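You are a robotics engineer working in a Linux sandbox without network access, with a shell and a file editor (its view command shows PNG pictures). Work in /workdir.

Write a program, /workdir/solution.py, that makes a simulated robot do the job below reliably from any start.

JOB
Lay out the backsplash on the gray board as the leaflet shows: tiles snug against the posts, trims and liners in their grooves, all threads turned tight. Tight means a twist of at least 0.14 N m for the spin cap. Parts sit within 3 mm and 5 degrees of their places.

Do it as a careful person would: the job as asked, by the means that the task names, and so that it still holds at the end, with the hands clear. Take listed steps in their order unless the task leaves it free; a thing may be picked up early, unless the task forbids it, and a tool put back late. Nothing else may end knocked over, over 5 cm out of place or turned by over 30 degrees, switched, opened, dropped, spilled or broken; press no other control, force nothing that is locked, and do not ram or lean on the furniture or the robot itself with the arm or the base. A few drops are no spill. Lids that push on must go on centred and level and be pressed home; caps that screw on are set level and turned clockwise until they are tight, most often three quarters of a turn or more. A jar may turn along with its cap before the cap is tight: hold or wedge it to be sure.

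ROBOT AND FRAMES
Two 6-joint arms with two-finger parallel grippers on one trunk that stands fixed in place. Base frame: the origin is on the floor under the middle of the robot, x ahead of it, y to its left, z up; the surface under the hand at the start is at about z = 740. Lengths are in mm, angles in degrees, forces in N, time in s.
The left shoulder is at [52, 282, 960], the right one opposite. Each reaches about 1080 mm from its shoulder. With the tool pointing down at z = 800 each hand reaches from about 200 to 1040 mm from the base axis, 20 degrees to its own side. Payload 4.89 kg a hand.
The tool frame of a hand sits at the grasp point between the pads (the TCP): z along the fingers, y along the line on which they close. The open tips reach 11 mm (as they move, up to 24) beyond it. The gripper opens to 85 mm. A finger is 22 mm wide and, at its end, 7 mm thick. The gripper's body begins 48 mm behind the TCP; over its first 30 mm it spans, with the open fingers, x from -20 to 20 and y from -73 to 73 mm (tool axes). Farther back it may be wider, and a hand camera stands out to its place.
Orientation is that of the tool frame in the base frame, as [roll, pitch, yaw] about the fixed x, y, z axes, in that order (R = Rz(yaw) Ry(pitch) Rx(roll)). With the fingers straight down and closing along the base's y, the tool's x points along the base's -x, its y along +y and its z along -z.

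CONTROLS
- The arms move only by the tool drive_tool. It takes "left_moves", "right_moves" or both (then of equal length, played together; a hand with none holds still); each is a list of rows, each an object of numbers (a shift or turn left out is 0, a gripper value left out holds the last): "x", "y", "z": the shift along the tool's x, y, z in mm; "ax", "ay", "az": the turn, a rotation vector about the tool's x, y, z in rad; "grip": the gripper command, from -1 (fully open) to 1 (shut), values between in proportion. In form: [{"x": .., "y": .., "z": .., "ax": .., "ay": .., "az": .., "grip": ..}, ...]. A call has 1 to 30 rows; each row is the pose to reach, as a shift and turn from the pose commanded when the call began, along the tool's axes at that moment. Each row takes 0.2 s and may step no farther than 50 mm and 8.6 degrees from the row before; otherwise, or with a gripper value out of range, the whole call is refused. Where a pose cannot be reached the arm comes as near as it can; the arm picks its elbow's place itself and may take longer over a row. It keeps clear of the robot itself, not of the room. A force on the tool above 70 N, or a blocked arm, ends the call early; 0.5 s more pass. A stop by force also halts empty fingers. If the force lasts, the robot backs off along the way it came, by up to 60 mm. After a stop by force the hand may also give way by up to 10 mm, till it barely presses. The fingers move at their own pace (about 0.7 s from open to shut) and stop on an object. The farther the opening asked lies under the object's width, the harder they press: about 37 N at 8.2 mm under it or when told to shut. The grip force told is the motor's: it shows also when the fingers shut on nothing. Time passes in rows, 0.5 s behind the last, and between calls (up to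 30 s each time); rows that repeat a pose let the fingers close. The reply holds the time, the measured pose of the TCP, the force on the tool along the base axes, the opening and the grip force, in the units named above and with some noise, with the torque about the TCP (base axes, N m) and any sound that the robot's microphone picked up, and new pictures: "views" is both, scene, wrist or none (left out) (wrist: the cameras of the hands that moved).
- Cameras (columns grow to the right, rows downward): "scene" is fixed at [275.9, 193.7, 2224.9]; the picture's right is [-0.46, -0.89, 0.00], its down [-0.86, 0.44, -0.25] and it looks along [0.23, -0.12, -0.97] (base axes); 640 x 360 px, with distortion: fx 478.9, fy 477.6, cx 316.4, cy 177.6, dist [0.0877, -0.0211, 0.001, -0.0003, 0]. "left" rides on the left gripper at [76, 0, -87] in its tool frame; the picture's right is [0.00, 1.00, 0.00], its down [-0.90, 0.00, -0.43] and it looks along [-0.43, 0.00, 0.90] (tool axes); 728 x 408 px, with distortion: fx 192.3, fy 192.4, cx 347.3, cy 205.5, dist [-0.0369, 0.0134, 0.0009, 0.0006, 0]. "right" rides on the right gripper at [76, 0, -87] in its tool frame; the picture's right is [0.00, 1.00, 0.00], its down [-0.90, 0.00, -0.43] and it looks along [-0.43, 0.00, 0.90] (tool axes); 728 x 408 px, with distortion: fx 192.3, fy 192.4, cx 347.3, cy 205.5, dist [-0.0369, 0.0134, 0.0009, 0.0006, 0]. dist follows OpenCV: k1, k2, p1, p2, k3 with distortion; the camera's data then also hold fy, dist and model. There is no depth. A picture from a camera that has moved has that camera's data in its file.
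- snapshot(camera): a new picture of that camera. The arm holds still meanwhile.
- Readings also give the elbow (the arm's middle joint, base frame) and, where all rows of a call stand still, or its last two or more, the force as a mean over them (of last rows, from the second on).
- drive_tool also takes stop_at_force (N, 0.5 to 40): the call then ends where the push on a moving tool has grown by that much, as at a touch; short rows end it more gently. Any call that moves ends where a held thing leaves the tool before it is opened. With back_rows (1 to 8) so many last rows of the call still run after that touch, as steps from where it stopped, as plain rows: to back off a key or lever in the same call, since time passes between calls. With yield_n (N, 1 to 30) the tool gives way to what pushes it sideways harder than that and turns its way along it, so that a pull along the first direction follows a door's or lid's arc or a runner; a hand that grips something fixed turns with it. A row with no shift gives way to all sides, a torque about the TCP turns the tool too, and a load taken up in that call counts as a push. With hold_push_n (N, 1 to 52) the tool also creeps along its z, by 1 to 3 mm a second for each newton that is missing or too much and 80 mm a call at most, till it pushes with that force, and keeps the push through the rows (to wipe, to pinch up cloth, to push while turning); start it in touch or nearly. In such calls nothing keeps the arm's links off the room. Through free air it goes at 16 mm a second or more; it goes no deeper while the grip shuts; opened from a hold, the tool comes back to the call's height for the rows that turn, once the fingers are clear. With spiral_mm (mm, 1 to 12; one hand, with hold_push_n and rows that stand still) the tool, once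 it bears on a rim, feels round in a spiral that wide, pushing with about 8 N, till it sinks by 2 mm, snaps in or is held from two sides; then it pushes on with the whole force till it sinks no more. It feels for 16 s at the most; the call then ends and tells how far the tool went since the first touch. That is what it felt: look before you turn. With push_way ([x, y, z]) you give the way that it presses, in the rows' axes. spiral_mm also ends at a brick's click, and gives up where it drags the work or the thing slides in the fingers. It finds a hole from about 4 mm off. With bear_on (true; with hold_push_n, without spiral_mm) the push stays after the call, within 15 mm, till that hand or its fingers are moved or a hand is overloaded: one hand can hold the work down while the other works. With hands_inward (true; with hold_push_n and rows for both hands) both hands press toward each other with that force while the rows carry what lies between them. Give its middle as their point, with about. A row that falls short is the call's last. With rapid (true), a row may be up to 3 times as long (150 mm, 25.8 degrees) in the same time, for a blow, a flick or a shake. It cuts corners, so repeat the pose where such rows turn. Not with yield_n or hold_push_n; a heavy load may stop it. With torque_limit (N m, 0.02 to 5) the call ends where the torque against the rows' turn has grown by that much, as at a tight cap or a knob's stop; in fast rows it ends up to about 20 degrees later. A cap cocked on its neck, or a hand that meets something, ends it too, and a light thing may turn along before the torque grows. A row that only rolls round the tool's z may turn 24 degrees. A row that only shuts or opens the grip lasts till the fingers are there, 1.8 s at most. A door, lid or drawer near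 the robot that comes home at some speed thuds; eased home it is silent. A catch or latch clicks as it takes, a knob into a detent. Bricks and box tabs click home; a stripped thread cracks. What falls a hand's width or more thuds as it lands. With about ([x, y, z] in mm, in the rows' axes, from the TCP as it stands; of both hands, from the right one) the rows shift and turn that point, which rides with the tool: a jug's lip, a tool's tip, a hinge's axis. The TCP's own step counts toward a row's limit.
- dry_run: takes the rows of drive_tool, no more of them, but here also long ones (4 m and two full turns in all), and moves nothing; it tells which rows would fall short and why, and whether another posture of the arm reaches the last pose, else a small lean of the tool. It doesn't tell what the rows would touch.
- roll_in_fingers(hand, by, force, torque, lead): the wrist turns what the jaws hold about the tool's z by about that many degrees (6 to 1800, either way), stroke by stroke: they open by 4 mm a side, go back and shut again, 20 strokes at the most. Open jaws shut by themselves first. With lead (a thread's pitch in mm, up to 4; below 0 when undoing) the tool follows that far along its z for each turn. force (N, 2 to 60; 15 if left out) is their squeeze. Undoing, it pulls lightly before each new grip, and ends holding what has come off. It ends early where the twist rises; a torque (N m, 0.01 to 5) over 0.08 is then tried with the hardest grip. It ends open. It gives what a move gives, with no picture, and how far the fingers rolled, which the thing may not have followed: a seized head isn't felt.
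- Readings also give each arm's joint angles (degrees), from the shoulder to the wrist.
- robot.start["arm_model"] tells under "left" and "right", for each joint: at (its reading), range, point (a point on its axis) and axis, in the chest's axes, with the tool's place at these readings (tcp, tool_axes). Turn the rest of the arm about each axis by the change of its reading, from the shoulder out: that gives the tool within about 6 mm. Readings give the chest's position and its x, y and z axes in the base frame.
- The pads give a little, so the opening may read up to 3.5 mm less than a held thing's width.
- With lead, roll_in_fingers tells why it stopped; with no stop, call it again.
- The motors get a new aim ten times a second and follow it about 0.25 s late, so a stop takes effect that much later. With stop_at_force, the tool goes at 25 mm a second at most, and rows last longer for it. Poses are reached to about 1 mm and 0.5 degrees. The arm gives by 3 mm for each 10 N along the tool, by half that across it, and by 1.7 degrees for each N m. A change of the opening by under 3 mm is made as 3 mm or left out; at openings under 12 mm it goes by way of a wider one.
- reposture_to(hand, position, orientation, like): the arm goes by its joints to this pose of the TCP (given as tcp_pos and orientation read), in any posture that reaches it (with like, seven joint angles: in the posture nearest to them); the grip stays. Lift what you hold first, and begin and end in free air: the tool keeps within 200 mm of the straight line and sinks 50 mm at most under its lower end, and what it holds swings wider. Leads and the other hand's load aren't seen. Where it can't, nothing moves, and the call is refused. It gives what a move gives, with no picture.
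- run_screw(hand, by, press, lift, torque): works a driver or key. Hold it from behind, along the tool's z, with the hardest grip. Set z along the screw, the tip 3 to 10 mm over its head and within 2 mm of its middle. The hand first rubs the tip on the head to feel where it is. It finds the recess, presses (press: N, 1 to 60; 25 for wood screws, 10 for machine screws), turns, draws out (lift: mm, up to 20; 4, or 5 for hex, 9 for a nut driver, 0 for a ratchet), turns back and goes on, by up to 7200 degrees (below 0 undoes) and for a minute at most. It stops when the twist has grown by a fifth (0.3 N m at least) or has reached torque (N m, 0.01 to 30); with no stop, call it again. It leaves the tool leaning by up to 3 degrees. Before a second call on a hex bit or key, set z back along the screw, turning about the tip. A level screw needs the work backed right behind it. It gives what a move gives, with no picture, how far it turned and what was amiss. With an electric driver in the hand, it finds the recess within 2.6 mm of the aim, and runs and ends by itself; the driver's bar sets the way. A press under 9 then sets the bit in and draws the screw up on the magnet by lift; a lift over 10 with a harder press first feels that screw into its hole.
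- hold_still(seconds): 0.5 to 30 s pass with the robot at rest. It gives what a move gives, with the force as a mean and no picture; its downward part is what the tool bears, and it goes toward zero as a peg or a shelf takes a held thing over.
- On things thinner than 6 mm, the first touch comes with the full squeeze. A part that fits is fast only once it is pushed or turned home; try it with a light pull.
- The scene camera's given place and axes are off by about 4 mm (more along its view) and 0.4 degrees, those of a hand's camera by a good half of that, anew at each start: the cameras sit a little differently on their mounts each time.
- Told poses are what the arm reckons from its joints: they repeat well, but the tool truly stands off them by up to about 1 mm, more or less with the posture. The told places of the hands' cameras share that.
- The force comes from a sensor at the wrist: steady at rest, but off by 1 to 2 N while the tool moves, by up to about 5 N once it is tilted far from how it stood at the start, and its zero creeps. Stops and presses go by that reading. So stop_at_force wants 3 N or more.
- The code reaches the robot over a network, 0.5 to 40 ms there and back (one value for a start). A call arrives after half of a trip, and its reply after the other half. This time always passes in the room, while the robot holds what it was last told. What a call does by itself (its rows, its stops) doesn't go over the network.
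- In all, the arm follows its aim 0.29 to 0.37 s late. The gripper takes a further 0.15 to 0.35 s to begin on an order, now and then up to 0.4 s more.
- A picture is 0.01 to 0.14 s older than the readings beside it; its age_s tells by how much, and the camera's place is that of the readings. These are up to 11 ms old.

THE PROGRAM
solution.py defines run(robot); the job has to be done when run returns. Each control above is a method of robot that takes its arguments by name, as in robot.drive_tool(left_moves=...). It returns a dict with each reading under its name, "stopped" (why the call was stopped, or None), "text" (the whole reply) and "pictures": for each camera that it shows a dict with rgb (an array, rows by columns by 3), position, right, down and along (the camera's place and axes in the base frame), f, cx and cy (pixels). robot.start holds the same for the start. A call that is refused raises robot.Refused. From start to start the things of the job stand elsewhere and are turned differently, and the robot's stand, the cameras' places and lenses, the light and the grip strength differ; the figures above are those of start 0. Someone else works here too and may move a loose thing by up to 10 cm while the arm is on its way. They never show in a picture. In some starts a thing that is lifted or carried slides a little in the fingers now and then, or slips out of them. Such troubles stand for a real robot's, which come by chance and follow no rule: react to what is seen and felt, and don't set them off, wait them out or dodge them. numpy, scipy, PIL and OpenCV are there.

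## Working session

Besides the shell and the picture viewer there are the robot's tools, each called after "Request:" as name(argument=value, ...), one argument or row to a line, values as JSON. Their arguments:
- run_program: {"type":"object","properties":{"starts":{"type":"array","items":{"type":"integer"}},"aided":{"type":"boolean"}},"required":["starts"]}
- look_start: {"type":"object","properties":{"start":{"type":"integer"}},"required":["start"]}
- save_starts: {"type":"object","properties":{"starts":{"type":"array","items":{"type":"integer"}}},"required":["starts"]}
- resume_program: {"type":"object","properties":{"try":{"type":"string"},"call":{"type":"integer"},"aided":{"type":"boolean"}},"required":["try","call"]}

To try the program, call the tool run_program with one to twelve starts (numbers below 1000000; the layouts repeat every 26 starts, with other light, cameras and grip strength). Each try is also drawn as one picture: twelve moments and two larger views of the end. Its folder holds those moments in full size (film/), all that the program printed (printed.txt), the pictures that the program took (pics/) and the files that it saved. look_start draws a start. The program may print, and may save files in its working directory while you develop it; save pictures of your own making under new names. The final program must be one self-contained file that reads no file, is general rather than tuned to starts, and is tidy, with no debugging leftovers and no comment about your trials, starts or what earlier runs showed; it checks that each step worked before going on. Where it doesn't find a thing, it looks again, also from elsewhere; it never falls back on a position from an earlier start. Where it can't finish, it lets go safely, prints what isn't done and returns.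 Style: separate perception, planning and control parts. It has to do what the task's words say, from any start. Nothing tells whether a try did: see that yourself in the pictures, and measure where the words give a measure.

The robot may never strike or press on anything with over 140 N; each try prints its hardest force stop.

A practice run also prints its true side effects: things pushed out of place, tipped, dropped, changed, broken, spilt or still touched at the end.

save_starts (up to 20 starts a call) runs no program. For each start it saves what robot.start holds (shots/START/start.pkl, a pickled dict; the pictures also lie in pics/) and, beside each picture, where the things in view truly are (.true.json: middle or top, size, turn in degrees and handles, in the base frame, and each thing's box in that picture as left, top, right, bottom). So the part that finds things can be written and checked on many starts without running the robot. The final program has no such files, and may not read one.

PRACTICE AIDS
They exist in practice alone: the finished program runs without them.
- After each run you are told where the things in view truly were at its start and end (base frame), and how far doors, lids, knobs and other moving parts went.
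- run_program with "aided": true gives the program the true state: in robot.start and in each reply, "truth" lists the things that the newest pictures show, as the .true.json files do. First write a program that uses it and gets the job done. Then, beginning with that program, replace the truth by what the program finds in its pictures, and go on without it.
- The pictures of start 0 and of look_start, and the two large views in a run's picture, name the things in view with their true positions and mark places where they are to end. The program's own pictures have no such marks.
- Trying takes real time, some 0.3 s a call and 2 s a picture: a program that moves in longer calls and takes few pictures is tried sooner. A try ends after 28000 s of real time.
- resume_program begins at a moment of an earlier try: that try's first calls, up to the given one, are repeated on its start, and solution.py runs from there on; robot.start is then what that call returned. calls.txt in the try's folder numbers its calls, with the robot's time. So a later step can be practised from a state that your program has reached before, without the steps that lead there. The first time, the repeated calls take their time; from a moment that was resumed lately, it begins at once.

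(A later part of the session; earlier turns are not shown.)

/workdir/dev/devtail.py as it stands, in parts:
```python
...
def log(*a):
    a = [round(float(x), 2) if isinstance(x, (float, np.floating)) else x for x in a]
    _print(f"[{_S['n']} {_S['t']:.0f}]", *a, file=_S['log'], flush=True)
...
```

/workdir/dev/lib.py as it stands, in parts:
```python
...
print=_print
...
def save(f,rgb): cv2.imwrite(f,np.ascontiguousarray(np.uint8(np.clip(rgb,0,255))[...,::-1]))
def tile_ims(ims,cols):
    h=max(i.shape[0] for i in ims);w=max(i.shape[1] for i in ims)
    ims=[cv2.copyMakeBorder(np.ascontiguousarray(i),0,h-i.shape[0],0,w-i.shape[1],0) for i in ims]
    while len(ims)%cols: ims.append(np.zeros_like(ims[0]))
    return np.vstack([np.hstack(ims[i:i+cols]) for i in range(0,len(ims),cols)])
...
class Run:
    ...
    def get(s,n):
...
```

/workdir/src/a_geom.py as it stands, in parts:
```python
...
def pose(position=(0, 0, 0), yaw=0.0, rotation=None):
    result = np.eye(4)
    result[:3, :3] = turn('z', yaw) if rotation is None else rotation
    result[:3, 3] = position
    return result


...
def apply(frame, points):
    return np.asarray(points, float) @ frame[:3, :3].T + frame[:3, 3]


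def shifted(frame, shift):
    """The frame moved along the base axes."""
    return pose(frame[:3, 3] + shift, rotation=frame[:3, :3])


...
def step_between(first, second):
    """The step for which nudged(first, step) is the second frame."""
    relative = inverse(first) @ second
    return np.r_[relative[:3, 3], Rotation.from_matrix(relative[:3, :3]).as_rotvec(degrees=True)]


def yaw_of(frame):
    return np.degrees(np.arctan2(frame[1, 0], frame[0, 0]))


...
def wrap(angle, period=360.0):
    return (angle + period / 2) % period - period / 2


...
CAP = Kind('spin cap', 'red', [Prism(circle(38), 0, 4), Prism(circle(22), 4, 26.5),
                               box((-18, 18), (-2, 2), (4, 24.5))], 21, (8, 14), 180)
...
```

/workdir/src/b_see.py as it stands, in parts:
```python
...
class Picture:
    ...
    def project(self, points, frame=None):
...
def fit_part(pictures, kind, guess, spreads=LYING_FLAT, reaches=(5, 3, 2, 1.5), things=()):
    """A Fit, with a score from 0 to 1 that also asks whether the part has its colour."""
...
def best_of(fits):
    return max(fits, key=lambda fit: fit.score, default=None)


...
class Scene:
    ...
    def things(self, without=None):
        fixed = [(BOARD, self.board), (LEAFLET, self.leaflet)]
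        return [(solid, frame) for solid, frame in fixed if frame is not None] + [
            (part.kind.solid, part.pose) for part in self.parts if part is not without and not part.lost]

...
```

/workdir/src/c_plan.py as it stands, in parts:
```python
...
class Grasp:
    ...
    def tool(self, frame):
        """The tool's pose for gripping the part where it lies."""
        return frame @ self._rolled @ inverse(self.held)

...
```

View /workdir/tmp/a.png

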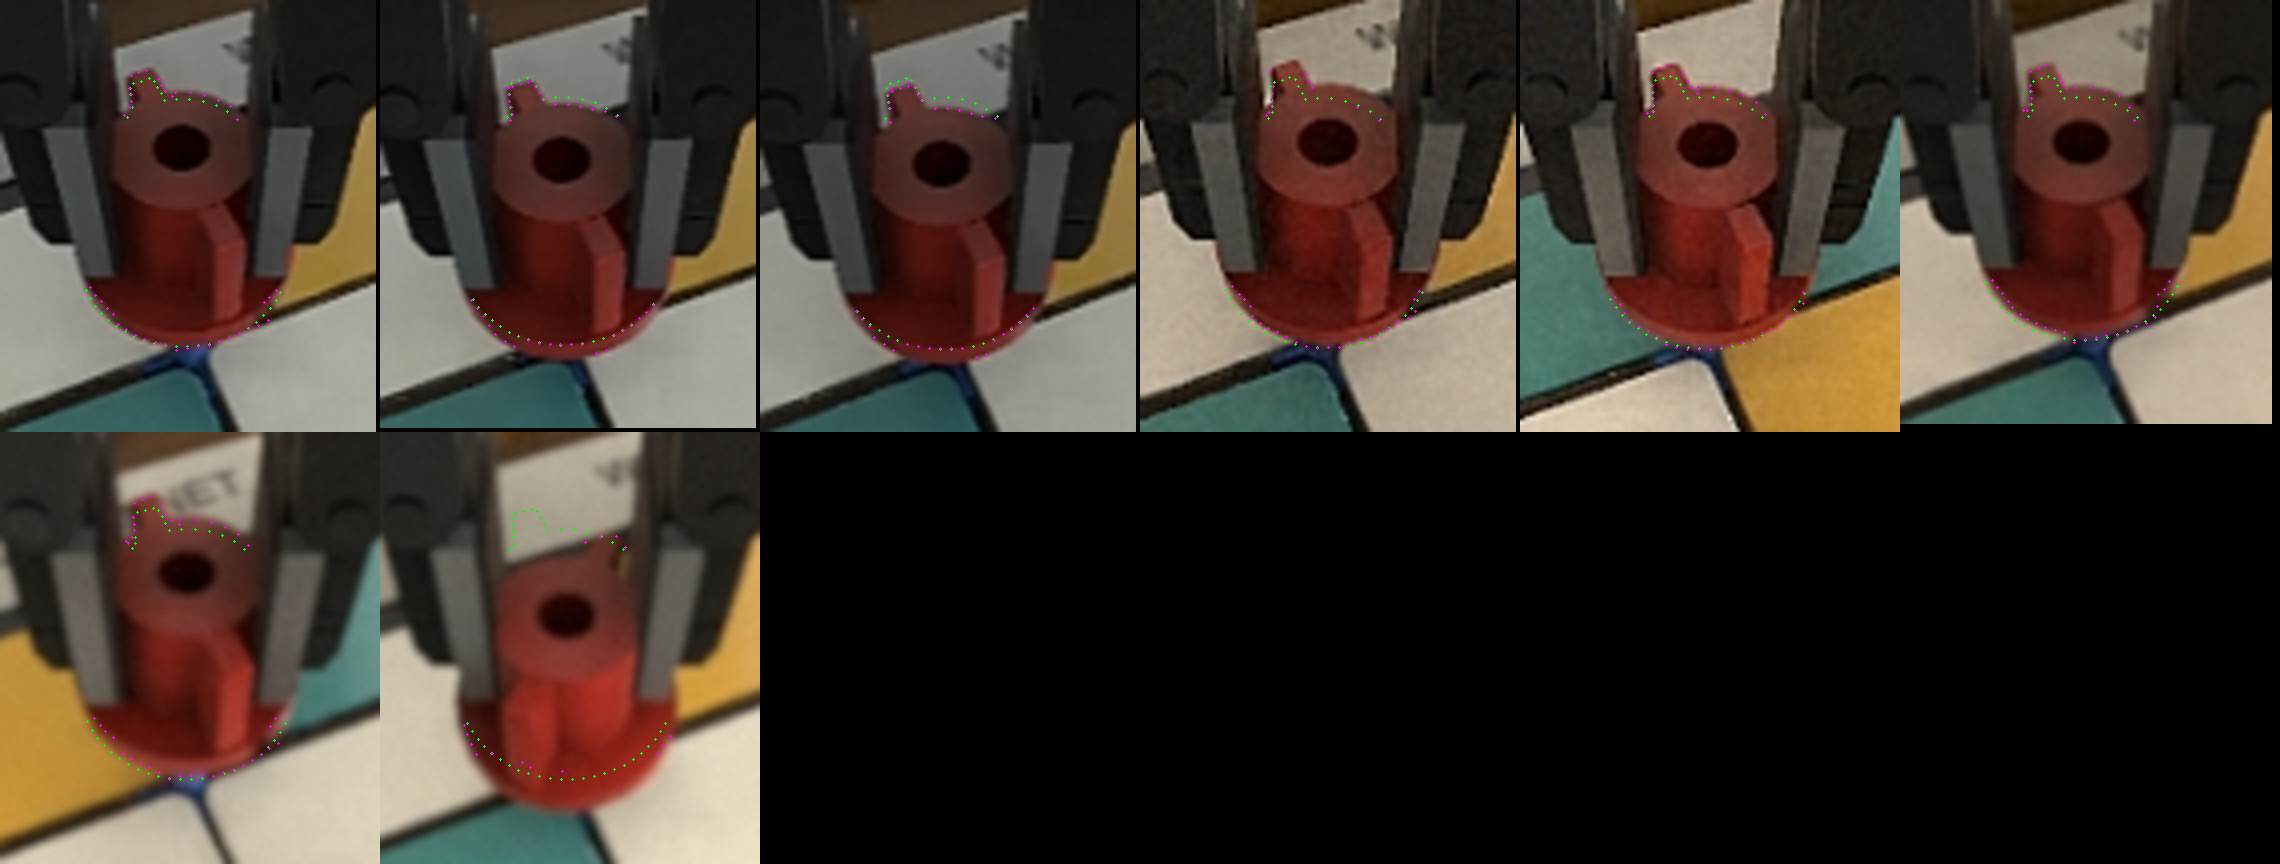

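```bash
cd /workdir && cat dev/devtail.py; awk '/spin cap/{f=1} f' runs/017_start3/log.txt | cut -c1-220 | head -90
```

```text
# ---- DEV wrapper: logging, recording and replay
import pickle, time, os, glob, json, sys
np.set_printoptions(precision=2, suppress=True, linewidth=200)
_S = {'n': 0, 't': 0, 'truth': [], 'log': None}
_NAMES = {'leveling post': POST, 'teal glazed tile': TILES['teal'], 'white glazed tile': TILES['white'], 'yellow glazed tile': TILES['yellow'], 'brass edge trim': LONG_TRIM, 'pencil liner': LINER, 'short end trim': SHORT_TRIM, 'spin cap': CAP}
_print = print
def log(*a):
    a = [round(float(x), 2) if isinstance(x, (float, np.floating)) else x for x in a]
    _print(f"[{_S['n']} {_S['t']:.0f}]", *a, file=_S['log'], flush=True)
def print(*a):
    log('!!', *a)
    if _S['log']: _print(f"[{_S['n']}]", *a)
def truth_of(part):
    mid = apply(part.pose, [0, 0, part.kind.height / 2])
    c = [t for t in _S['truth'] if _NAMES.get(t['name']) is part.kind]
    if not c: return ''
    t = min(c, key=lambda t: np.linalg.norm(t['centre'] - mid))
    return f"T{np.round(t['centre'] - mid, 1)} y{wrap(t['yaw'] - yaw_of(part.pose), part.kind.period):.1f} t{t['tilt']}"
class Recorder:
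    def __init__(s, robot, replay=None, upto=0):
        s.robot, s.calls, s.upto, s.replay = robot, [], upto, replay
        s.Refused = robot.Refused if robot else RuntimeError
        if replay:
            s.old = []
            with open(replay + '/record.pkl', 'rb') as f:
                try:
                    while True: s.old.append(pickle.load(f))
                except EOFError: pass
        s.start = s.unpack(s.old[0][2]) if replay else robot.start
        s.out = open('record.pkl', 'wb') if robot else None
        s.keep('start', {}, s.start)
    def unpack(s, r):
        r = dict(r)
        r['pictures'] = {c: dict(p, rgb=cv2.imdecode(p['rgb'], 1)) for c, p in r.get('pictures', {}).items()}
        return r
    def keep(s, name, k, r):
        if s.out:
            q = dict(r); q['pictures'] = {c: dict(p, rgb=cv2.imencode('.png', p['rgb'])[1]) for c, p in r.get('pictures', {}).items()}
            pickle.dump((name, k, q), s.out); s.out.flush()
    def __getattr__(s, name):
        def call(**k):
            if s.replay and _S['n'] < s.upto:
                if _S['n'] + 1 >= len(s.old): raise SystemExit('end of record')
                old = s.old[_S['n'] + 1]
                if old[0] != name or {x for x in k if 'moves' in x} != {x for x in old[1] if 'moves' in x}: raise SystemExit(f"replay differs at {_S['n'] + 1}: {name} {list(k)} vs {old[0]} {list(old[1])}")
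                r = s.unpack(old[2])
            else:
                r = getattr(s.robot, name)(**k)
            _S['n'] += 1; _S['t'] = r.get('time_s', _S['t'])
            if r.get('truth') and r.get('pictures'): _S['truth'] = r['truth']
            s.keep(name, k, r)
            if r.get('stopped') and 'asked' not in r['stopped']: log('STOP', r['stopped'])
            for l in r.get('text', '').split('\n'):
                if 'sound' in l or 'short' in l: log('TEXT', l[:200])
            return r
        return call
_look = Job.look
def _dump_look(job, hand):
    p = _look(job, hand)
    state = dict(n=_S['n'], hand=hand.name, frame=p.frame, told=p.told, tool=hand.tool, gap=hand.gap, held=hand.held, caller=[sys._getframe(k).f_code.co_name for k in (1, 2)],
                 hands=[(round(h.gap), h.tool) for h in job.hands.values()], board=job.scene.board, leaflet=job.scene.leaflet,
                 parts=[(q.kind.name, q.pose, q.placed, q.lost, q is hand.load) for q in job.scene.parts])
    with open('looks.pkl', 'ab') as f: pickle.dump(state, f)
    return p
Job.look = _dump_look
_KINDS = {k.name: k for k in [POST, CAP, *TILES.values(), *BARS]}
def _state(job):
    parts = [(q.kind.name, q.pose, q.placed, q.lost) for q in job.scene.parts]
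    return dict(board=job.scene.board, leaflet=job.scene.leaflet, parts=parts, pattern=[s.kind.colour for s in job.slots[3:11]],
                slots=[job.scene.parts.index(s.part) if s.part in job.scene.parts else None for s in job.slots],
                hands={n: dict(anchor=h.anchor, mount=h.mount, aim=h.aim, held=h.held, load=job.scene.parts.index(h.load) if h.load else None,
                               readings={k: v for k, v in h.readings.items() if k not in ('pictures', 'truth')}) for n, h in job.hands.items()})
def _restore(job, st):
    job.scene.board, job.scene.leaflet = st['board'], st['leaflet']
    for k, f, placed, lost in st['parts']:
        q = Part(_KINDS[k], f); q.placed, q.lost = placed, lost; job.scene.parts.append(q)
    job.slots = plan_slots(job.scene.board, st['pattern'])
    for s, i in zip(job.slots, st['slots']): s.part = None if i is None else job.scene.parts[i]
    for n, h in job.hands.items():
        h.__dict__.update(st['hands'][n]); h.load = None if h.load is None else job.scene.parts[h.load]
_advance = Job.advance
def _dump_advance(job, slot):
    with open('states.pkl', 'ab') as f: pickle.dump((_S['n'], _state(job)), f)
    return _advance(job, slot)
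Job.advance = _dump_advance
_run = run
RESUME = None
def run(robot):
    _S['log'] = open('log.txt', 'w')
    if RESUME:
        with open(RESUME[0] + '/states.pkl', 'rb') as f:
            while True:
                n, st = pickle.load(f)
                if n == RESUME[1]: break
        Job.prepare = lambda job: _restore(job, st)
    if os.path.exists('/workdir/dev/hook.py'): exec(open('/workdir/dev/hook.py').read(), globals())
    _run(Recorder(robot))
[470 696] == left spin cap
[476 707] confirm 0.99 [0.41 0.39 2.87]
[476 707] take spin cap right [ 882.21 -212.76  740.  ] 90 gap 43 height 8.0 lean 0 
[479 712] gripped 20.4 [ 0.16 -0.16 -0.53  0.   -0.4  -0.01] [-1.  -0.7  0.3]
[483 719] align [-0.11 -0.29 -0.03] 0.99 271
[483 719] fit_held 0.49 11
[483 719]    slid (-4, 0, 3) 0.92 17
[483 719] held [ 4.33 -1.67 -2.47  0.01 -0.12 -0.54] 
[490 728] lowered [  0.42  -0.42 -16.86   0.05  -0.01  -0.41] [-0.5  0.6  1.6] [-0.09 -0.06  0.01]
[493 734] rubbed 0.8 [ -0.6    0.53 -17.07  -0.25  -0.2   -0.01] [-0.9  0.2  1.5] [-0.03 -0.14  0.  ]
[496 739] rubbed 1.4 [ -0.36   0.33 -17.07  -0.25  -0.    -0.01] [-1.1 -0.1  1.6] [ 0.01 -0.14  0.01]
[499 744] rubbed 2.2 [  0.29   0.07 -17.06  -0.05  -0.2    0.09] [-1.   0.4  1.7] [-0.05 -0.12 -0.01]
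[502 746] align [-0.04  0.24 -0.02] 0.98 269
[502 746] fit_held 0.76 16
[502 746] held [-1.75  0.54 -0.1  -0.01 -0.04  1.25] 
[509 755] lowered [ -0.34  -0.15 -19.86  -0.05  -0.24  -0.18] [-1.1 -0.9  1.6] [ 0.12 -0.13  0.  ]
[512 761] rubbed 0.8 [  0.14   0.19 -19.86   0.25   0.06  -0.19] [-1.   0.1  2.1] [-0.04 -0.13  0.01]
[515 766] rubbed 1.4 [  0.81  -1.29 -19.76  -0.15   0.06  -0.08] [-0.6  0.1  1.6] [ 0.   -0.07  0.  ]
[518 771] rubbed 2.2 [  0.12   0.41 -19.86   0.05  -0.14  -0.18] [-0.2 -0.1  1.4] [ 0.02 -0.03  0.  ]
[521 773] align [-0.05 -0.11  0.  ] 0.98 271
[521 773] fit_held 0.68 14
[521 773]    slid (0, 0, 3) 0.93 19
[521 773] held [ 0.88 -0.07 -3.05  0.01 -0.87 -0.49] 
[524 778] lowered [  0.07  -0.26 -18.4   -0.1    0.16   0.3 ] [-1.4  0.1  1.6] [-0.04 -0.18  0.01]
[527 783] rubbed 0.8 [  1.47   0.23 -18.48  -0.19  -0.24  -0.3 ] [-1.2 -0.1  1.6] [ 0.01 -0.19  0.01]
[530 788] rubbed 1.4 [  0.44  -0.42 -18.59  -0.19  -0.44  -0.09] [-0.8 -0.8  1.2] [ 0.1  -0.11  0.  ]
[533 794] rubbed 2.2 [  1.38  -1.03 -18.47  -0.29  -0.34  -0.4 ] [-0.6  0.1  1.5] [-0.01 -0.07  0.  ]
[533 794] !! left spin cap: the left spin cap does not go onto its post
[543 807] lowered [ 0.32  0.87  0.04  0.1  -0.14 -0.  ] [-1.  -0.7  1. ] [ 0.05 -0.18 -0.01]
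[548 812] == left spin cap
[554 825] confirm 0.97 [-0.52 -0.2   0.42]
[554 825] take spin cap left [476.69 151.95 740.  ] 1 gap 43 height 8.0 lean 0 
[558 831] gripped 20.4 [-0.16 -0.59  0.25  0.4   0.1   0.19] [ 0.3 -0.7  0.4]
[562 836] align [ 0.06  0.2  -0.03] 1.0 256
[562 836] fit_held 0.77 15
[562 836] held [ 0.24  0.23 -0.03 -0.02 -0.01  1.87] 
[567 842] lowered [ -0.     0.05 -21.71   0.11   0.29  -0.07] [0.3 0.3 0. ] [-0.06  0.01  0.01]
[570 849] rubbed 0.8 [-0.28  0.17 -6.21  0.21 -0.01  0.33] [ 0.4 -1.2  0.8] [0.11 0.   0.01]
[576 860] stroke 119 [-0.77 -0.73  5.7 ] [0.11 0.01 0.01] 20.4
[581 873] stroke 180 [-0.17 -0.43  4.4 ] [0.06 0.17 0.03] 20.4
[586 885] stroke 180 [ 0.03 -0.23  3.7 ] [-0.07 -0.02  0.03] 20.4
[592 900] stroke 180 [-0.27 -0.33  3.2 ] [0.01 0.09 0.03] 20.4
[597 914] stroke 180 [-0.67 -0.23  1.6 ] [-0.07  0.1   0.02] 20.4
[602 926] stroke 180 [-0.57 -0.33  0.3 ] [0.13 0.14 0.03] 20.4
[608 939] tight? [0.01 0.11 0.54] 0.8 20.4
[613 944] align [-0.05  0.23 -0.  ] 1.0 265
[613 944] inspect 0.92 [ 0.37 -0.09 -0.26 -0.2  -0.01 -5.14] 
[613 944] == middle spin cap
[618 952] confirm 0.76 [ 0.6  -0.08 -1.16]
[618 952] take spin cap right [ 539.11 -375.34  740.  ] 63 gap 43 height 8.0 lean 0 
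[621 957] gripped 34.5 [ 0.51  0.01  0.17 -0.1  -0.    0.15] [-0.2 -0.3  0.8]
[623 960] !! middle spin cap: the fingers missed the spin cap
[626 963] == middle spin cap
[630 966] confirm 0.77 [ 0.41  0.06 -0.59]
[630 966] take spin cap right [ 539.08 -375.54  740.  ] 59 gap 43 height 8.0 lean 0 
[633 971] gripped 21.9 [ 0.44  0.3   0.28  0.3  -0.4  -0.  ] [-1.2 -0.4  0.4]
[637 979] align [-0.08  0.03  0.01] 0.99 277
[637 979] fit_held 0.61 15
[637 979] held [-0.37 -0.11  0.01  0.   -0.   -0.05] 
[639 984] lowered [-0.19  0.21 -6.14  0.1  -0.    0.09] [-0.8 -0.5  1.1] [ 0.09 -0.13  0.  ]
[644 997] stroke 200 [0.53 0.27 4.91] [ 0.03 -0.19  0.03] 21.6
[648 1009] stroke 200 [0.23 0.07 3.31] [ 0.05 -0.18  0.04] 21.6
[652 1020] stroke 200 [0.43 0.27 2.11] [ 0.06 -0.16  0.02] 21.6
[656 1032] stroke 199 [0.23 0.17 1.71] [ 0.13 -0.21  0.03] 21.6
[660 1044] stroke 180 [0.13 0.18 1.11] [ 0.01 -0.23  0.04] 21.6
[666 1061] tight? [ 0.1  -0.16  0.39] 0.31 20.4
[671 1066] align [ 0.09 -0.13 -0.04] 1.0 231
[671 1066] inspect 0.93 [  0.74  -0.38  -0.09   0.01   0.01 -17.52] 
[671 1066] == right spin cap
[675 1071] confirm 0.96 [0.33 0.21 2.44]
[675 1071] take spin cap right [ 825.76 -484.97  740.  ] 18 gap 43 height 8.0 lean 0 
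[678 1077] gripped 20.4 [ 0.43 -0.27 -0.33 -0.1   0.1  -0.05] [-1.  -0.9  0.4]
[682 1084] align [-0.08 -0.11  0.03] 0.97 212
[682 1084] fit_held 0.92 21
[682 1084] held [-0.04 -0.3   0.04  0.01 -0.01 -0.5 ] 
[688 1093] lowered [-0.24 -0.26 -6.08  0.19  0.19  0.03] [-0.2 -0.3  0.8] [ 0.08 -0.08  0.01]
[696 1110] stroke 200 [ 0.07 -0.09  5.01] [-0.08 -0.24  0.04] 20.4
[700 1121] stroke 200 [ 0.17 -0.19  4.31] [ 0.02 -0.2   0.03] 20.4
[704 1135] stroke 200 [0.07 0.21 3.31] [ 0.01 -0.09  0.03] 20.7
[708 1146] stroke 200 [ 0.07 -0.29  2.31] [ 0.08 -0.32  0.04] 20.7
[713 1158] stroke 187 [0.47 0.31 0.31] [ 0.14 -0.12  0.03] 20.7
[719 1172] tight? [ 0.07 -0.21  0.51] 0.41 20.7
[724 1177] align [0.25 0.17 0.  ] 0.99 213
[724 1177] inspect 0.91 [ 0.81  0.09  0.03 -0.16  0.   -3.36] 
[724 1177] == left short trim
[730 1188] confirm 0.99 [ 0.   -0.14 -0.09]
[730 1188] take short trim left [896.98 387.85 740.  ] 139 gap 34 height 4.0 lean 0 T[ 0.  -1.9  0. ] y-0.3 t0
[733 1193] gripped 12.0 [ 0.15  0.02  0.13  0.2   0.1  -0.16] [-0.1 -0.3  0.2]
[744 1208] lowered [-0.5   0.14  0.16 -0.2  -0.2   0.29] [ 1.5 -0.4  2.6] [-0.02 -0.09  0.01]
[747 1211] == left short trim
```

```bash
cd /workdir && cat > dev/t12.py <<'EOF'
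from lib import *
# raw crops in the tool frame for held caps
ims=[];runs={}
for a in sys.argv[1:]:
    r,n=a.split(':');n=int(n)
    if r not in runs: runs={r:Run(r)}
    p,sc=runs[r].get(n)
    c=p.project(apply(p.tool,[0,0,15.]))
    x,y=np.int32(c); im=p.rgb[y-60:y+60,x-45:x+45]
    im=cv2.resize(np.uint8(np.clip(im*1.4,0,255)),None,fx=4,fy=4,interpolation=cv2.INTER_CUBIC)[::-1,::-1].copy()
    cv2.putText(im,a[4:],(5,20),0,0.6,(255,255,0),2)
    ims.append(im)
save('tmp/a.png',tile_ims(ims,5))
EOF
python3 dev/t12.py 017_start3:483 017_start3:562 017_start3:637 017_start3:682 017_start8:487 017_start8:673 017_start6:494 017_start0:782 017_start0:649; grep -h -B1 -A3 "fit_held" runs/017_start*/log.txt | grep -c fit_held
```

```text
250
```

View /workdir/tmp/a.png

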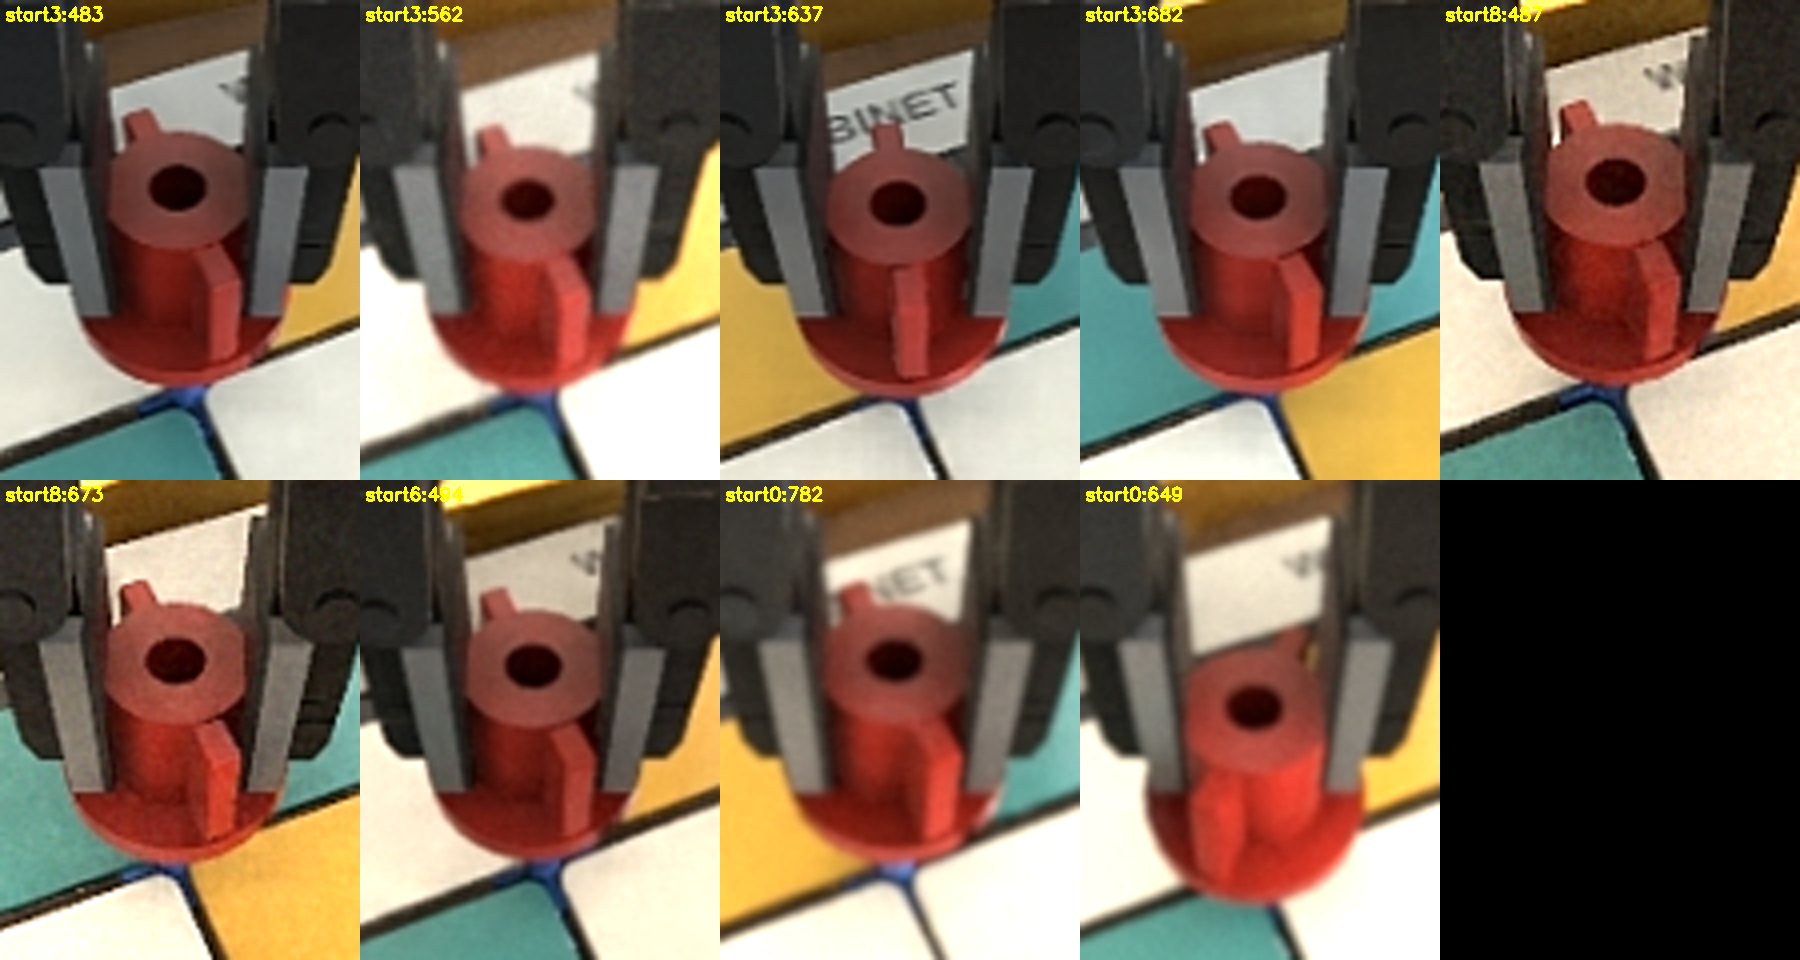

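```bash
cd /workdir && cat > dev/t13.py <<'EOF'
from lib import *
import re
# all held-cap looks of a batch: free fits, against the touch that followed
out=[]
for d in sorted(glob.glob(f'runs/{sys.argv[1]}_*')):
    R=Run(d); lines=open(d+'/log.txt').read().split('\n')
    for n,l in R.looks.items():
        if l['caller'][0]!='line_up': continue
        if not any(k=='spin cap' and h for k,f,sl,lost,h in l['parts']): continue
        p,sc=R.get(n); q=p.load; th=sc.things(q)
        i=max(j for j,x in enumerate(lines) if x.startswith(f'[{n} '))
        nums=lambda s:np.array(re.findall(r'-?\d+\.\d*',s.split(']',1)[1]),float)
        held=nums(lines[i])[:6]; low=nums(lines[i+1])[:6]
        g=[x for x in lines[:i] if 'gripped' in x][-1]
        rel=-low[2]+held[2]*-1
        out.append((d,n,p,q,th,held,low))
        res=[]
        for sp in ([2,0.6,3,0.2,0.4,4],[2,0.6,3,0.2,5,4]):
            fits=[fit_part([p],CAP,p.tool@shifted(p.held,[0,0,z]),np.array(sp),things=th) for z in (0,-3,3,6)]
            f=max(fits,key=lambda f:f.amount)
            res.append((round(f.support,2),round(f.amount),step_between(p.tool,f.pose)[[0,1,2]],round(step_between(p.tool@p.held,f.pose)[4],1)))
        print(d[9:],n,'held z',round(p.held[2,3],1),'fit z',round(p.held[2,3]-held[2],1),'touch',round(-low[2],1),'| free',*res[0][:3],'| pitch',*res[1], g.split()[3])
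EOF
python3 dev/t13.py 017
```

```text
start0 649 held z 33.1 fit z 33.1 touch 22.2 | free 0.46 12 [ 0.95 -0.32 40.41] | pitch 0.49 12 [ 0.92 -0.27 39.87] -2.7 20.5
start0 664 held z 33.3 fit z 33.3 touch 21.6 | free 0.44 11 [ 0.97 -0.16 40.69] | pitch 0.45 11 [ 0.86 -0.12 40.89] -1.4 20.5
start0 682 held z 33.5 fit z 33.5 touch 21.5 | free 0.45 11 [ 1.45 -0.37 36.96] | pitch 0.47 12 [ 1.46 -0.37 37.24] 1.0 20.5
start0 721 held z 32.8 fit z 32.8 touch 21.9 | free 0.4 9 [ 0.25 -0.39 31.85] | pitch 0.44 10 [-0.28 -0.32 32.13] -2.8 20.5
start0 782 held z 32.8 fit z 33.4 touch 18.0 | free 0.83 18 [ 0.34 -0.16 29.21] | pitch 0.83 18 [ 0.35 -0.16 29.21] 0.0 20.5
start0 801 held z 30.4 fit z 33.7 touch 17.8 | free 0.88 18 [-4.51  0.13 33.48] | pitch 0.87 18 [-4.48  0.11 33.54] 0.5 20.5
start0 819 held z 30.7 fit z 34.0 touch 17.3 | free 0.89 18 [-4.72  0.27 33.87] | pitch 0.89 18 [-4.71  0.27 33.89] 0.1 20.5
start0 858 held z 32.5 fit z 32.5 touch 22.1 | free 0.73 17 [ 0.46 -0.55 31.75] | pitch 0.71 16 [ 0.38 -0.5  31.34] -2.3 20.5
start0 912 held z 32.9 fit z 32.9 touch 6.6 | free 0.78 18 [ 0.24  0.13 33.4 ] | pitch 0.8 19 [ 0.5   0.13 32.68] -1.7 20.5
start1 507 held z 33.1 fit z 33.1 touch 6.4 | free 0.87 20 [ 0.58  0.33 32.19] | pitch 0.88 20 [ 0.49  0.23 31.94] 1.6 20.4
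start1 560 held z 33.1 fit z 33.1 touch 6.4 | free 0.84 19 [ 0.27 -0.01 32.82] | pitch 0.85 19 [ 0.23  0.04 32.63] -1.1 20.4
start1 614 held z 32.4 fit z 32.4 touch 6.5 | free 0.91 21 [ 0.92  0.51 31.33] | pitch 0.91 21 [ 0.8   0.4  31.14] 1.5 20.4
start10 455 held z 33.0 fit z 33.0 touch 21.0 | free 0.86 20 [ 0.6  -0.55 32.78] | pitch 0.86 21 [ 0.48 -0.53 32.55] -1.8 20.3
start10 507 held z 33.0 fit z 33.0 touch 21.2 | free 0.79 17 [-0.82  0.02 33.24] | pitch 0.8 18 [-0.89  0.08 33.12] -1.0 20.3
start10 579 held z 32.8 fit z 32.8 touch 21.0 | free 0.75 17 [ 0.74  0.01 32.76] | pitch 0.76 18 [ 0.64  0.08 32.65] -1.2 20.3
start11 474 held z 31.7 fit z 31.7 touch 21.8 | free 0.8 18 [-0.25 -0.17 31.64] | pitch 0.79 18 [ 0.08 -0.11 30.82] -1.5 20.3
start11 529 held z 32.5 fit z 32.5 touch 6.2 | free 0.89 21 [ 1.   -0.08 31.34] | pitch 0.9 21 [ 0.8  -0.14 31.12] 2.1 20.3
start11 604 held z 32.8 fit z 32.8 touch 6.4 | free 0.86 20 [ 0.63 -0.3  31.96] | pitch 0.87 21 [ 0.57 -0.24 31.77] -1.2 20.3
start2 500 held z 32.8 fit z 32.8 touch 6.4 | free 0.76 17 [ 1.07  0.49 32.42] | pitch 0.77 18 [ 0.92  0.36 32.25] 2.2 20.5
start2 559 held z 32.6 fit z 32.6 touch 21.9 | free 0.71 16 [-0.17 -0.03 32.95] | pitch 0.72 16 [ 0.16 -0.14 32.38] -0.3 20.5
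start2 643 held z 33.3 fit z 33.3 touch 21.7 | free 0.87 21 [ 1.07  0.83 32.07] | pitch 0.87 21 [ 0.88  0.72 31.74] 2.8 20.5
start3 483 held z 32.1 fit z 34.5 touch 16.9 | free 0.74 17 [ 0.69 -0.45 29.2 ] | pitch 0.76 17 [ 0.49 -0.25 28.95] -2.3 20.4
start3 502 held z 31.5 fit z 31.6 touch 19.9 | free 0.93 19 [-4.02  0.13 34.3 ] | pitch 0.93 19 [-3.85  0.18 33.6 ] -1.7 20.4
start3 521 held z 30.0 fit z 33.0 touch 18.4 | free 0.93 19 [-3.22  0.19 32.76] | pitch 0.93 19 [-3.58  0.29 33.04] -1.4 20.4
start3 562 held z 32.8 fit z 32.9 touch 21.7 | free 0.79 16 [-0.91  0.42 33.88] | pitch 0.81 16 [-0.97  0.47 33.78] -0.8 20.4
start3 637 held z 32.9 fit z 32.8 touch 6.1 | free 0.62 15 [ 0.93 -0.28 32.58] | pitch 0.63 15 [ 0.91 -0.3  32.62] -0.0 21.9
start3 682 held z 32.2 fit z 32.2 touch 6.1 | free 0.91 21 [ 0.8  -0.37 31.56] | pitch 0.93 22 [ 0.91 -0.32 30.93] -2.1 20.4
start4 454 held z 32.0 fit z 32.1 touch 6.9 | free 0.72 14 [-0.95  0.43 33.54] | pitch 0.69 13 [-0.83  0.35 33.61] 1.3 20.3
start4 509 held z 32.4 fit z 32.5 touch 21.2 | free 0.82 18 [-1.34  0.32 35.5 ] | pitch 0.81 18 [-1.22  0.24 35.48] 0.8 20.3
start4 582 held z 32.4 fit z 32.4 touch 21.7 | free 0.77 17 [ 0.63  0.16 33.22] | pitch 0.78 17 [ 0.66  0.14 33.25] 0.4 20.3
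start5 488 held z 39.2 fit z 39.2 touch 22.3 | free 0.71 17 [ 0.11  0.57 38.03] | pitch 0.71 17 [ 0.07  0.56 37.95] 0.5 20.3
start5 548 held z 32.7 fit z 32.7 touch 6.6 | free 0.76 17 [-0.02 -0.14 31.71] | pitch 0.77 17 [-0.26  0.05 31.5 ] -2.9 20.3
start5 600 held z 32.5 fit z 32.5 touch 4.7 | free 0.82 18 [ 0.32 -0.28 31.4 ] | pitch 0.83 18 [ 0.21 -0.21 31.19] -1.4 20.3
start6 494 held z 32.6 fit z 35.0 touch 17.4 | free 0.8 17 [ 0.31 -0.59 28.87] | pitch 0.8 17 [ 0.19 -0.56 28.81] -1.1 20.3
start6 515 held z 32.0 fit z 32.1 touch 20.3 | free 0.75 15 [-4.01  0.34 33.4 ] | pitch 0.75 15 [-4.03  0.35 33.36] -0.3 20.3
start6 530 held z 31.1 fit z 34.6 touch 17.7 | free 0.84 17 [-3.47  0.29 32.93] | pitch 0.85 17 [-3.52  0.38 32.52] -1.8 20.3
start6 573 held z 32.0 fit z 32.0 touch 21.8 | free 0.7 16 [ 0.49 -0.63 31.38] | pitch 0.71 16 [ 0.33 -0.59 30.99] -2.8 20.3
start6 632 held z 32.5 fit z 32.5 touch 6.4 | free 0.78 17 [-0.08  0.16 32.06] | pitch 0.79 18 [-0.15  0.22 31.93] -1.1 20.3
start6 680 held z 33.4 fit z 33.4 touch 6.6 | free 0.83 19 [ 0.4   0.05 32.8 ] | pitch 0.85 20 [ 0.28  0.16 32.68] -1.3 20.3
start7 459 held z 32.6 fit z 32.6 touch 6.2 | free 0.82 18 [ 0.03  0.29 32.93] | pitch 0.82 17 [ 0.53  0.29 31.92] -1.3 20.4
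start7 514 held z 32.3 fit z 32.2 touch 6.6 | free 0.85 20 [ 1.38  0.6  30.22] | pitch 0.85 20 [ 1.31  0.55 30.09] 1.0 20.4
start7 568 held z 32.6 fit z 32.6 touch 6.5 | free 0.86 20 [ 0.28  0.09 32.51] | pitch 0.86 20 [ 0.62  0.1  31.59] 1.8 20.4
start8 487 held z 33.2 fit z 33.0 touch 18.1 | free 0.79 17 [ 0.28 -0.18 28.84] | pitch 0.79 17 [ 0.18 -0.1  28.63] -1.5 20.4
start8 506 held z 30.0 fit z 30.1 touch 21.1 | free 1.0 20 [-3.53  0.01 31.91] | pitch 1.0 20 [-3.62  0.06 31.93] -0.7 20.4
start8 521 held z 29.6 fit z 29.6 touch 21.6 | free 0.95 19 [-3.56  0.09 32.22] | pitch 0.95 19 [-3.55  0.08 32.25] 0.2 20.4
start8 565 held z 32.2 fit z 32.2 touch 6.0 | free 0.8 18 [-0.04  0.11 31.7 ] | pitch 0.81 18 [-0.15  0.19 31.45] -1.8 20.4
start8 623 held z 32.1 fit z 32.0 touch 6.5 | free 0.78 18 [ 0.78 -0.2  30.78] | pitch 0.78 18 [ 0.68 -0.11 30.66] -1.1 20.4
start8 673 held z 32.1 fit z 32.4 touch 19.0 | free 0.92 20 [ 0.21 -0.11 28.81] | pitch 0.92 21 [ 0.11 -0.02 28.48] -2.1 20.4
start8 692 held z 29.9 fit z 30.0 touch 21.6 | free 0.96 19 [-3.75  0.02 31.45] | pitch 0.96 20 [-3.82  0.07 31.39] -0.7 20.4
start9 445 held z 32.8 fit z 32.8 touch 6.8 | free 0.78 17 [ 0.62 -0.47 32.47] | pitch 0.79 18 [ 0.53 -0.37 32.3 ] -1.3 20.4
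start9 496 held z 32.6 fit z 32.6 touch 6.4 | free 0.75 16 [ 0.78 -0.18 32.32] | pitch 0.75 17 [ 0.72 -0.22 32.29] 0.4 20.4
start9 569 held z 33.0 fit z 32.9 touch 6.7 | free 0.93 20 [ 0.72 -0.51 31.39] | pitch 0.91 20 [ 0.65 -0.46 31.2 ] -1.2 20.4
```

```bash
cd /workdir && cat > dev/t14.py <<'EOF'
from lib import *
import re
# yaw of loose caps at the approach: multi-start on far, near
for d in sorted(glob.glob(f'runs/{sys.argv[1]}_*')):
    R=Run(d); lines=open(d+'/log.txt').read().split('\n'); ns=sorted(R.looks); cnt=0
    for i,x in enumerate(lines):
        if 'take spin cap' not in x: continue
        cnt+=1
        if cnt>6: break
        n=int(x[1:].split()[0]); xy=np.array(re.findall(r'-?\d+\.\d*',x.split(']',1)[1])[:2],float)
        near,sc=R.get(n); far,_=R.get(ns[ns.index(n)-1])
        q=min(sc.parts,key=lambda q:np.linalg.norm(q.pose[:2,3]-xy)); th=sc.things(q)
        s=''
        for pics in ([far],[near],[far,near]):
            fits=[fit_part(pics,CAP,q.pose@pose(yaw=y),things=th) for y in range(0,180,20)]
            b=best_of(fits); y=wrap(yaw_of(b.pose)-yaw_of(q.pose),180)
            o=best_of(f for f in fits if abs(wrap(yaw_of(f.pose)-yaw_of(b.pose),180))>20)
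            s+=f' | {y:5.0f} {b.score:.2f} (2nd {wrap(yaw_of(o.pose)-yaw_of(q.pose),180):4.0f} {o.score:.2f})'
        print(d[9:],n,s,lines[i+1].split()[2:4])
EOF
python3 dev/t14.py 017
```

```text
start0 443  |    75 0.94 (2nd  -18 0.77) |    73 0.92 (2nd   16 0.71) |    73 0.93 (2nd  -36 0.74) ['gripped', '36.0']
start0 455  |    75 0.95 (2nd   -0 0.76) |    73 0.92 (2nd  -39 0.71) |    73 0.93 (2nd  -39 0.73) ['gripped', '36.5']
start0 467  |    76 0.93 (2nd   38 0.74) |    74 0.92 (2nd    2 0.73) |    74 0.93 (2nd    1 0.74) ['gripped', '36.0']
start0 479  |    77 0.92 (2nd   17 0.75) |    76 0.90 (2nd  -39 0.73) |    76 0.91 (2nd   -1 0.73) ['gripped', '36.5']
start0 491  |    77 0.93 (2nd   -0 0.74) |    76 0.92 (2nd   16 0.73) |    76 0.93 (2nd   -1 0.74) ['gripped', '36.5']
start0 503  |    76 0.94 (2nd    0 0.75) |    76 0.92 (2nd  -38 0.74) |    76 0.92 (2nd  -37 0.74) ['gripped', '36.5']
start1 500  |     1 0.99 (2nd   79 0.80) |     0 0.97 (2nd   37 0.85) |     0 0.98 (2nd   36 0.82) ['gripped', '20.4']
start1 553  |     0 0.98 (2nd  -38 0.85) |    -0 1.00 (2nd  -56 0.84) |    -0 1.00 (2nd  -39 0.84) ['gripped', '20.4']
start1 607  |     1 1.00 (2nd   39 0.85) |     1 1.00 (2nd   38 0.85) |     1 1.00 (2nd   38 0.84) ['gripped', '20.4']
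start10 447  |     1 0.97 (2nd  -40 0.81) |    -0 1.00 (2nd  -40 0.82) |     0 0.99 (2nd  -40 0.82) ['gripped', '20.3']
start10 500  |     1 0.94 (2nd  -42 0.82) |    -0 1.00 (2nd  -38 0.84) |    -0 0.99 (2nd  -40 0.82) ['gripped', '20.3']
start10 554  |     1 0.96 (2nd  -57 0.81) |     2 0.91 (2nd  -21 0.82) |     2 0.93 (2nd  -22 0.81) ['gripped', '20.3']
start10 572  |     0 0.97 (2nd  -41 0.81) |    -0 0.97 (2nd  -39 0.80) |    -0 0.97 (2nd  -41 0.80) ['gripped', '20.3']
start11 466  |    -0 0.99 (2nd  -40 0.82) |    -1 0.99 (2nd  -40 0.85) |    -1 0.99 (2nd  -40 0.84) ['gripped', '20.3']
start11 522  |    -0 1.00 (2nd   42 0.84) |     0 0.98 (2nd   36 0.84) |     0 0.99 (2nd   21 0.83) ['gripped', '20.3']
start11 577  |     0 0.95 (2nd  -59 0.81) |   -21 0.94 (2nd    1 0.94) |    -1 0.92 (2nd  -23 0.88) ['gripped', '20.3']
start11 597  |     0 0.96 (2nd  -39 0.83) |    -0 0.97 (2nd  -37 0.82) |    -0 0.97 (2nd  -39 0.82) ['gripped', '20.3']
start2 492  |    -0 0.96 (2nd   40 0.82) |     2 1.00 (2nd   42 0.84) |     1 0.99 (2nd   41 0.83) ['gripped', '20.5']
start2 552  |    -0 0.98 (2nd  -41 0.83) |    -1 1.00 (2nd  -39 0.85) |    -1 1.00 (2nd  -39 0.84) ['gripped', '20.5']
start2 613  |    -0 0.86 (2nd   57 0.74) |    -1 0.83 (2nd   20 0.78) |    -0 0.82 (2nd   21 0.75) ['gripped', '20.5']
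start2 634  |    -0 0.98 (2nd   38 0.81) |    -0 0.95 (2nd   20 0.80) |    -0 0.97 (2nd   40 0.80) ['gripped', '20.5']
start3 476  |     3 0.98 (2nd   41 0.81) |     3 0.99 (2nd  -38 0.83) |     3 0.98 (2nd  -38 0.82) ['gripped', '20.4']
start3 554  |    -0 0.96 (2nd  -36 0.83) |     0 0.97 (2nd  -37 0.82) |     0 0.96 (2nd  -36 0.82) ['gripped', '20.4']
start3 618  |   -84 0.99 (2nd  -39 0.81) |   -85 0.97 (2nd  -38 0.77) |   -85 0.98 (2nd  -38 0.80) ['gripped', '34.5']
start3 630  |   -81 0.99 (2nd  -36 0.80) |   -81 0.95 (2nd   -1 0.77) |   -81 0.97 (2nd  -36 0.78) ['gripped', '21.9']
start3 675  |     3 0.99 (2nd  -41 0.82) |     2 0.96 (2nd  -20 0.80) |     3 0.98 (2nd  -42 0.80) ['gripped', '20.4']
start4 447  |    -0 0.96 (2nd   81 0.84) |    -1 0.99 (2nd  -21 0.81) |    -1 0.98 (2nd  -22 0.82) ['gripped', '20.3']
start4 500  |    -0 0.98 (2nd  -38 0.83) |    -1 0.98 (2nd  -36 0.84) |    -1 0.98 (2nd  -36 0.84) ['gripped', '20.3']
start4 559  |     0 0.97 (2nd  -43 0.82) |     2 0.96 (2nd  -20 0.81) |     1 0.97 (2nd  -43 0.82) ['gripped', '20.3']
start4 575  |     0 0.94 (2nd   79 0.81) |    -1 0.96 (2nd  -42 0.82) |    -1 0.96 (2nd  -42 0.81) ['gripped', '20.3']
start5 481  |    -0 0.97 (2nd  -79 0.80) |     2 0.93 (2nd  -82 0.79) |     1 0.96 (2nd  -82 0.81) ['gripped', '20.3']
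start5 540  |    -1 0.95 (2nd   21 0.84) |    -2 0.98 (2nd  -40 0.83) |    -2 0.97 (2nd  -40 0.83) ['gripped', '20.3']
start5 593  |     1 0.99 (2nd  -43 0.84) |     1 1.00 (2nd  -40 0.85) |     1 0.99 (2nd  -21 0.83) ['gripped', '20.3']
start6 487  |    -6 0.84 (2nd  -41 0.76) |    -5 0.76 (2nd  -40 0.69) |    -6 0.82 (2nd  -40 0.74) ['gripped', '20.3']
start6 566  |    -0 1.00 (2nd   83 0.86) |    -1 1.00 (2nd  -40 0.83) |    -1 1.00 (2nd  -40 0.82) ['gripped', '20.3']
start6 625  |     0 0.98 (2nd  -40 0.83) |     0 1.00 (2nd  -39 0.83) |     0 0.99 (2nd  -40 0.83) ['gripped', '20.3']
start6 672  |    -0 1.00 (2nd  -40 0.83) |    -0 0.99 (2nd  -21 0.83) |    -1 1.00 (2nd  -38 0.83) ['gripped', '20.3']
start7 451  |     0 0.96 (2nd  -39 0.81) |    -0 0.98 (2nd  -20 0.83) |    -0 0.98 (2nd  -39 0.83) ['gripped', '20.4']
start7 507  |    -0 0.99 (2nd   42 0.82) |    -1 0.98 (2nd   39 0.84) |    -1 0.99 (2nd   40 0.82) ['gripped', '20.4']
start7 561  |    -0 0.97 (2nd   42 0.81) |     2 1.00 (2nd   41 0.84) |     1 0.99 (2nd   42 0.83) ['gripped', '20.4']
start8 480  |     2 0.94 (2nd  -20 0.81) |     1 0.99 (2nd  -21 0.83) |     1 0.98 (2nd  -21 0.82) ['gripped', '20.4']
start8 558  |    -0 0.91 (2nd  -40 0.77) |    -0 0.93 (2nd  -40 0.82) |    -0 0.93 (2nd  -40 0.80) ['gripped', '20.4']
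start8 616  |    -0 0.99 (2nd  -40 0.86) |     3 0.96 (2nd  -39 0.82) |     2 0.96 (2nd  -38 0.84) ['gripped', '20.4']
start8 666  |     0 0.97 (2nd  -39 0.83) |     0 0.99 (2nd  -41 0.83) |     0 0.98 (2nd  -41 0.83) ['gripped', '20.4']
start9 438  |     1 0.97 (2nd   37 0.83) |     1 1.00 (2nd  -38 0.85) |     1 0.99 (2nd  -20 0.83) ['gripped', '20.4']
start9 489  |    -0 0.97 (2nd  -59 0.82) |     2 0.99 (2nd   61 0.81) |     1 0.98 (2nd   39 0.81) ['gripped', '20.4']
start9 546  |    -0 0.98 (2nd  -41 0.85) |     0 1.00 (2nd  -39 0.88) |    -0 0.99 (2nd  -40 0.85) ['gripped', '20.4']
start9 562  |     0 0.99 (2nd   82 0.83) |    -0 0.99 (2nd  -42 0.85) |    -0 0.99 (2nd  -20 0.83) ['gripped', '20.4']
```

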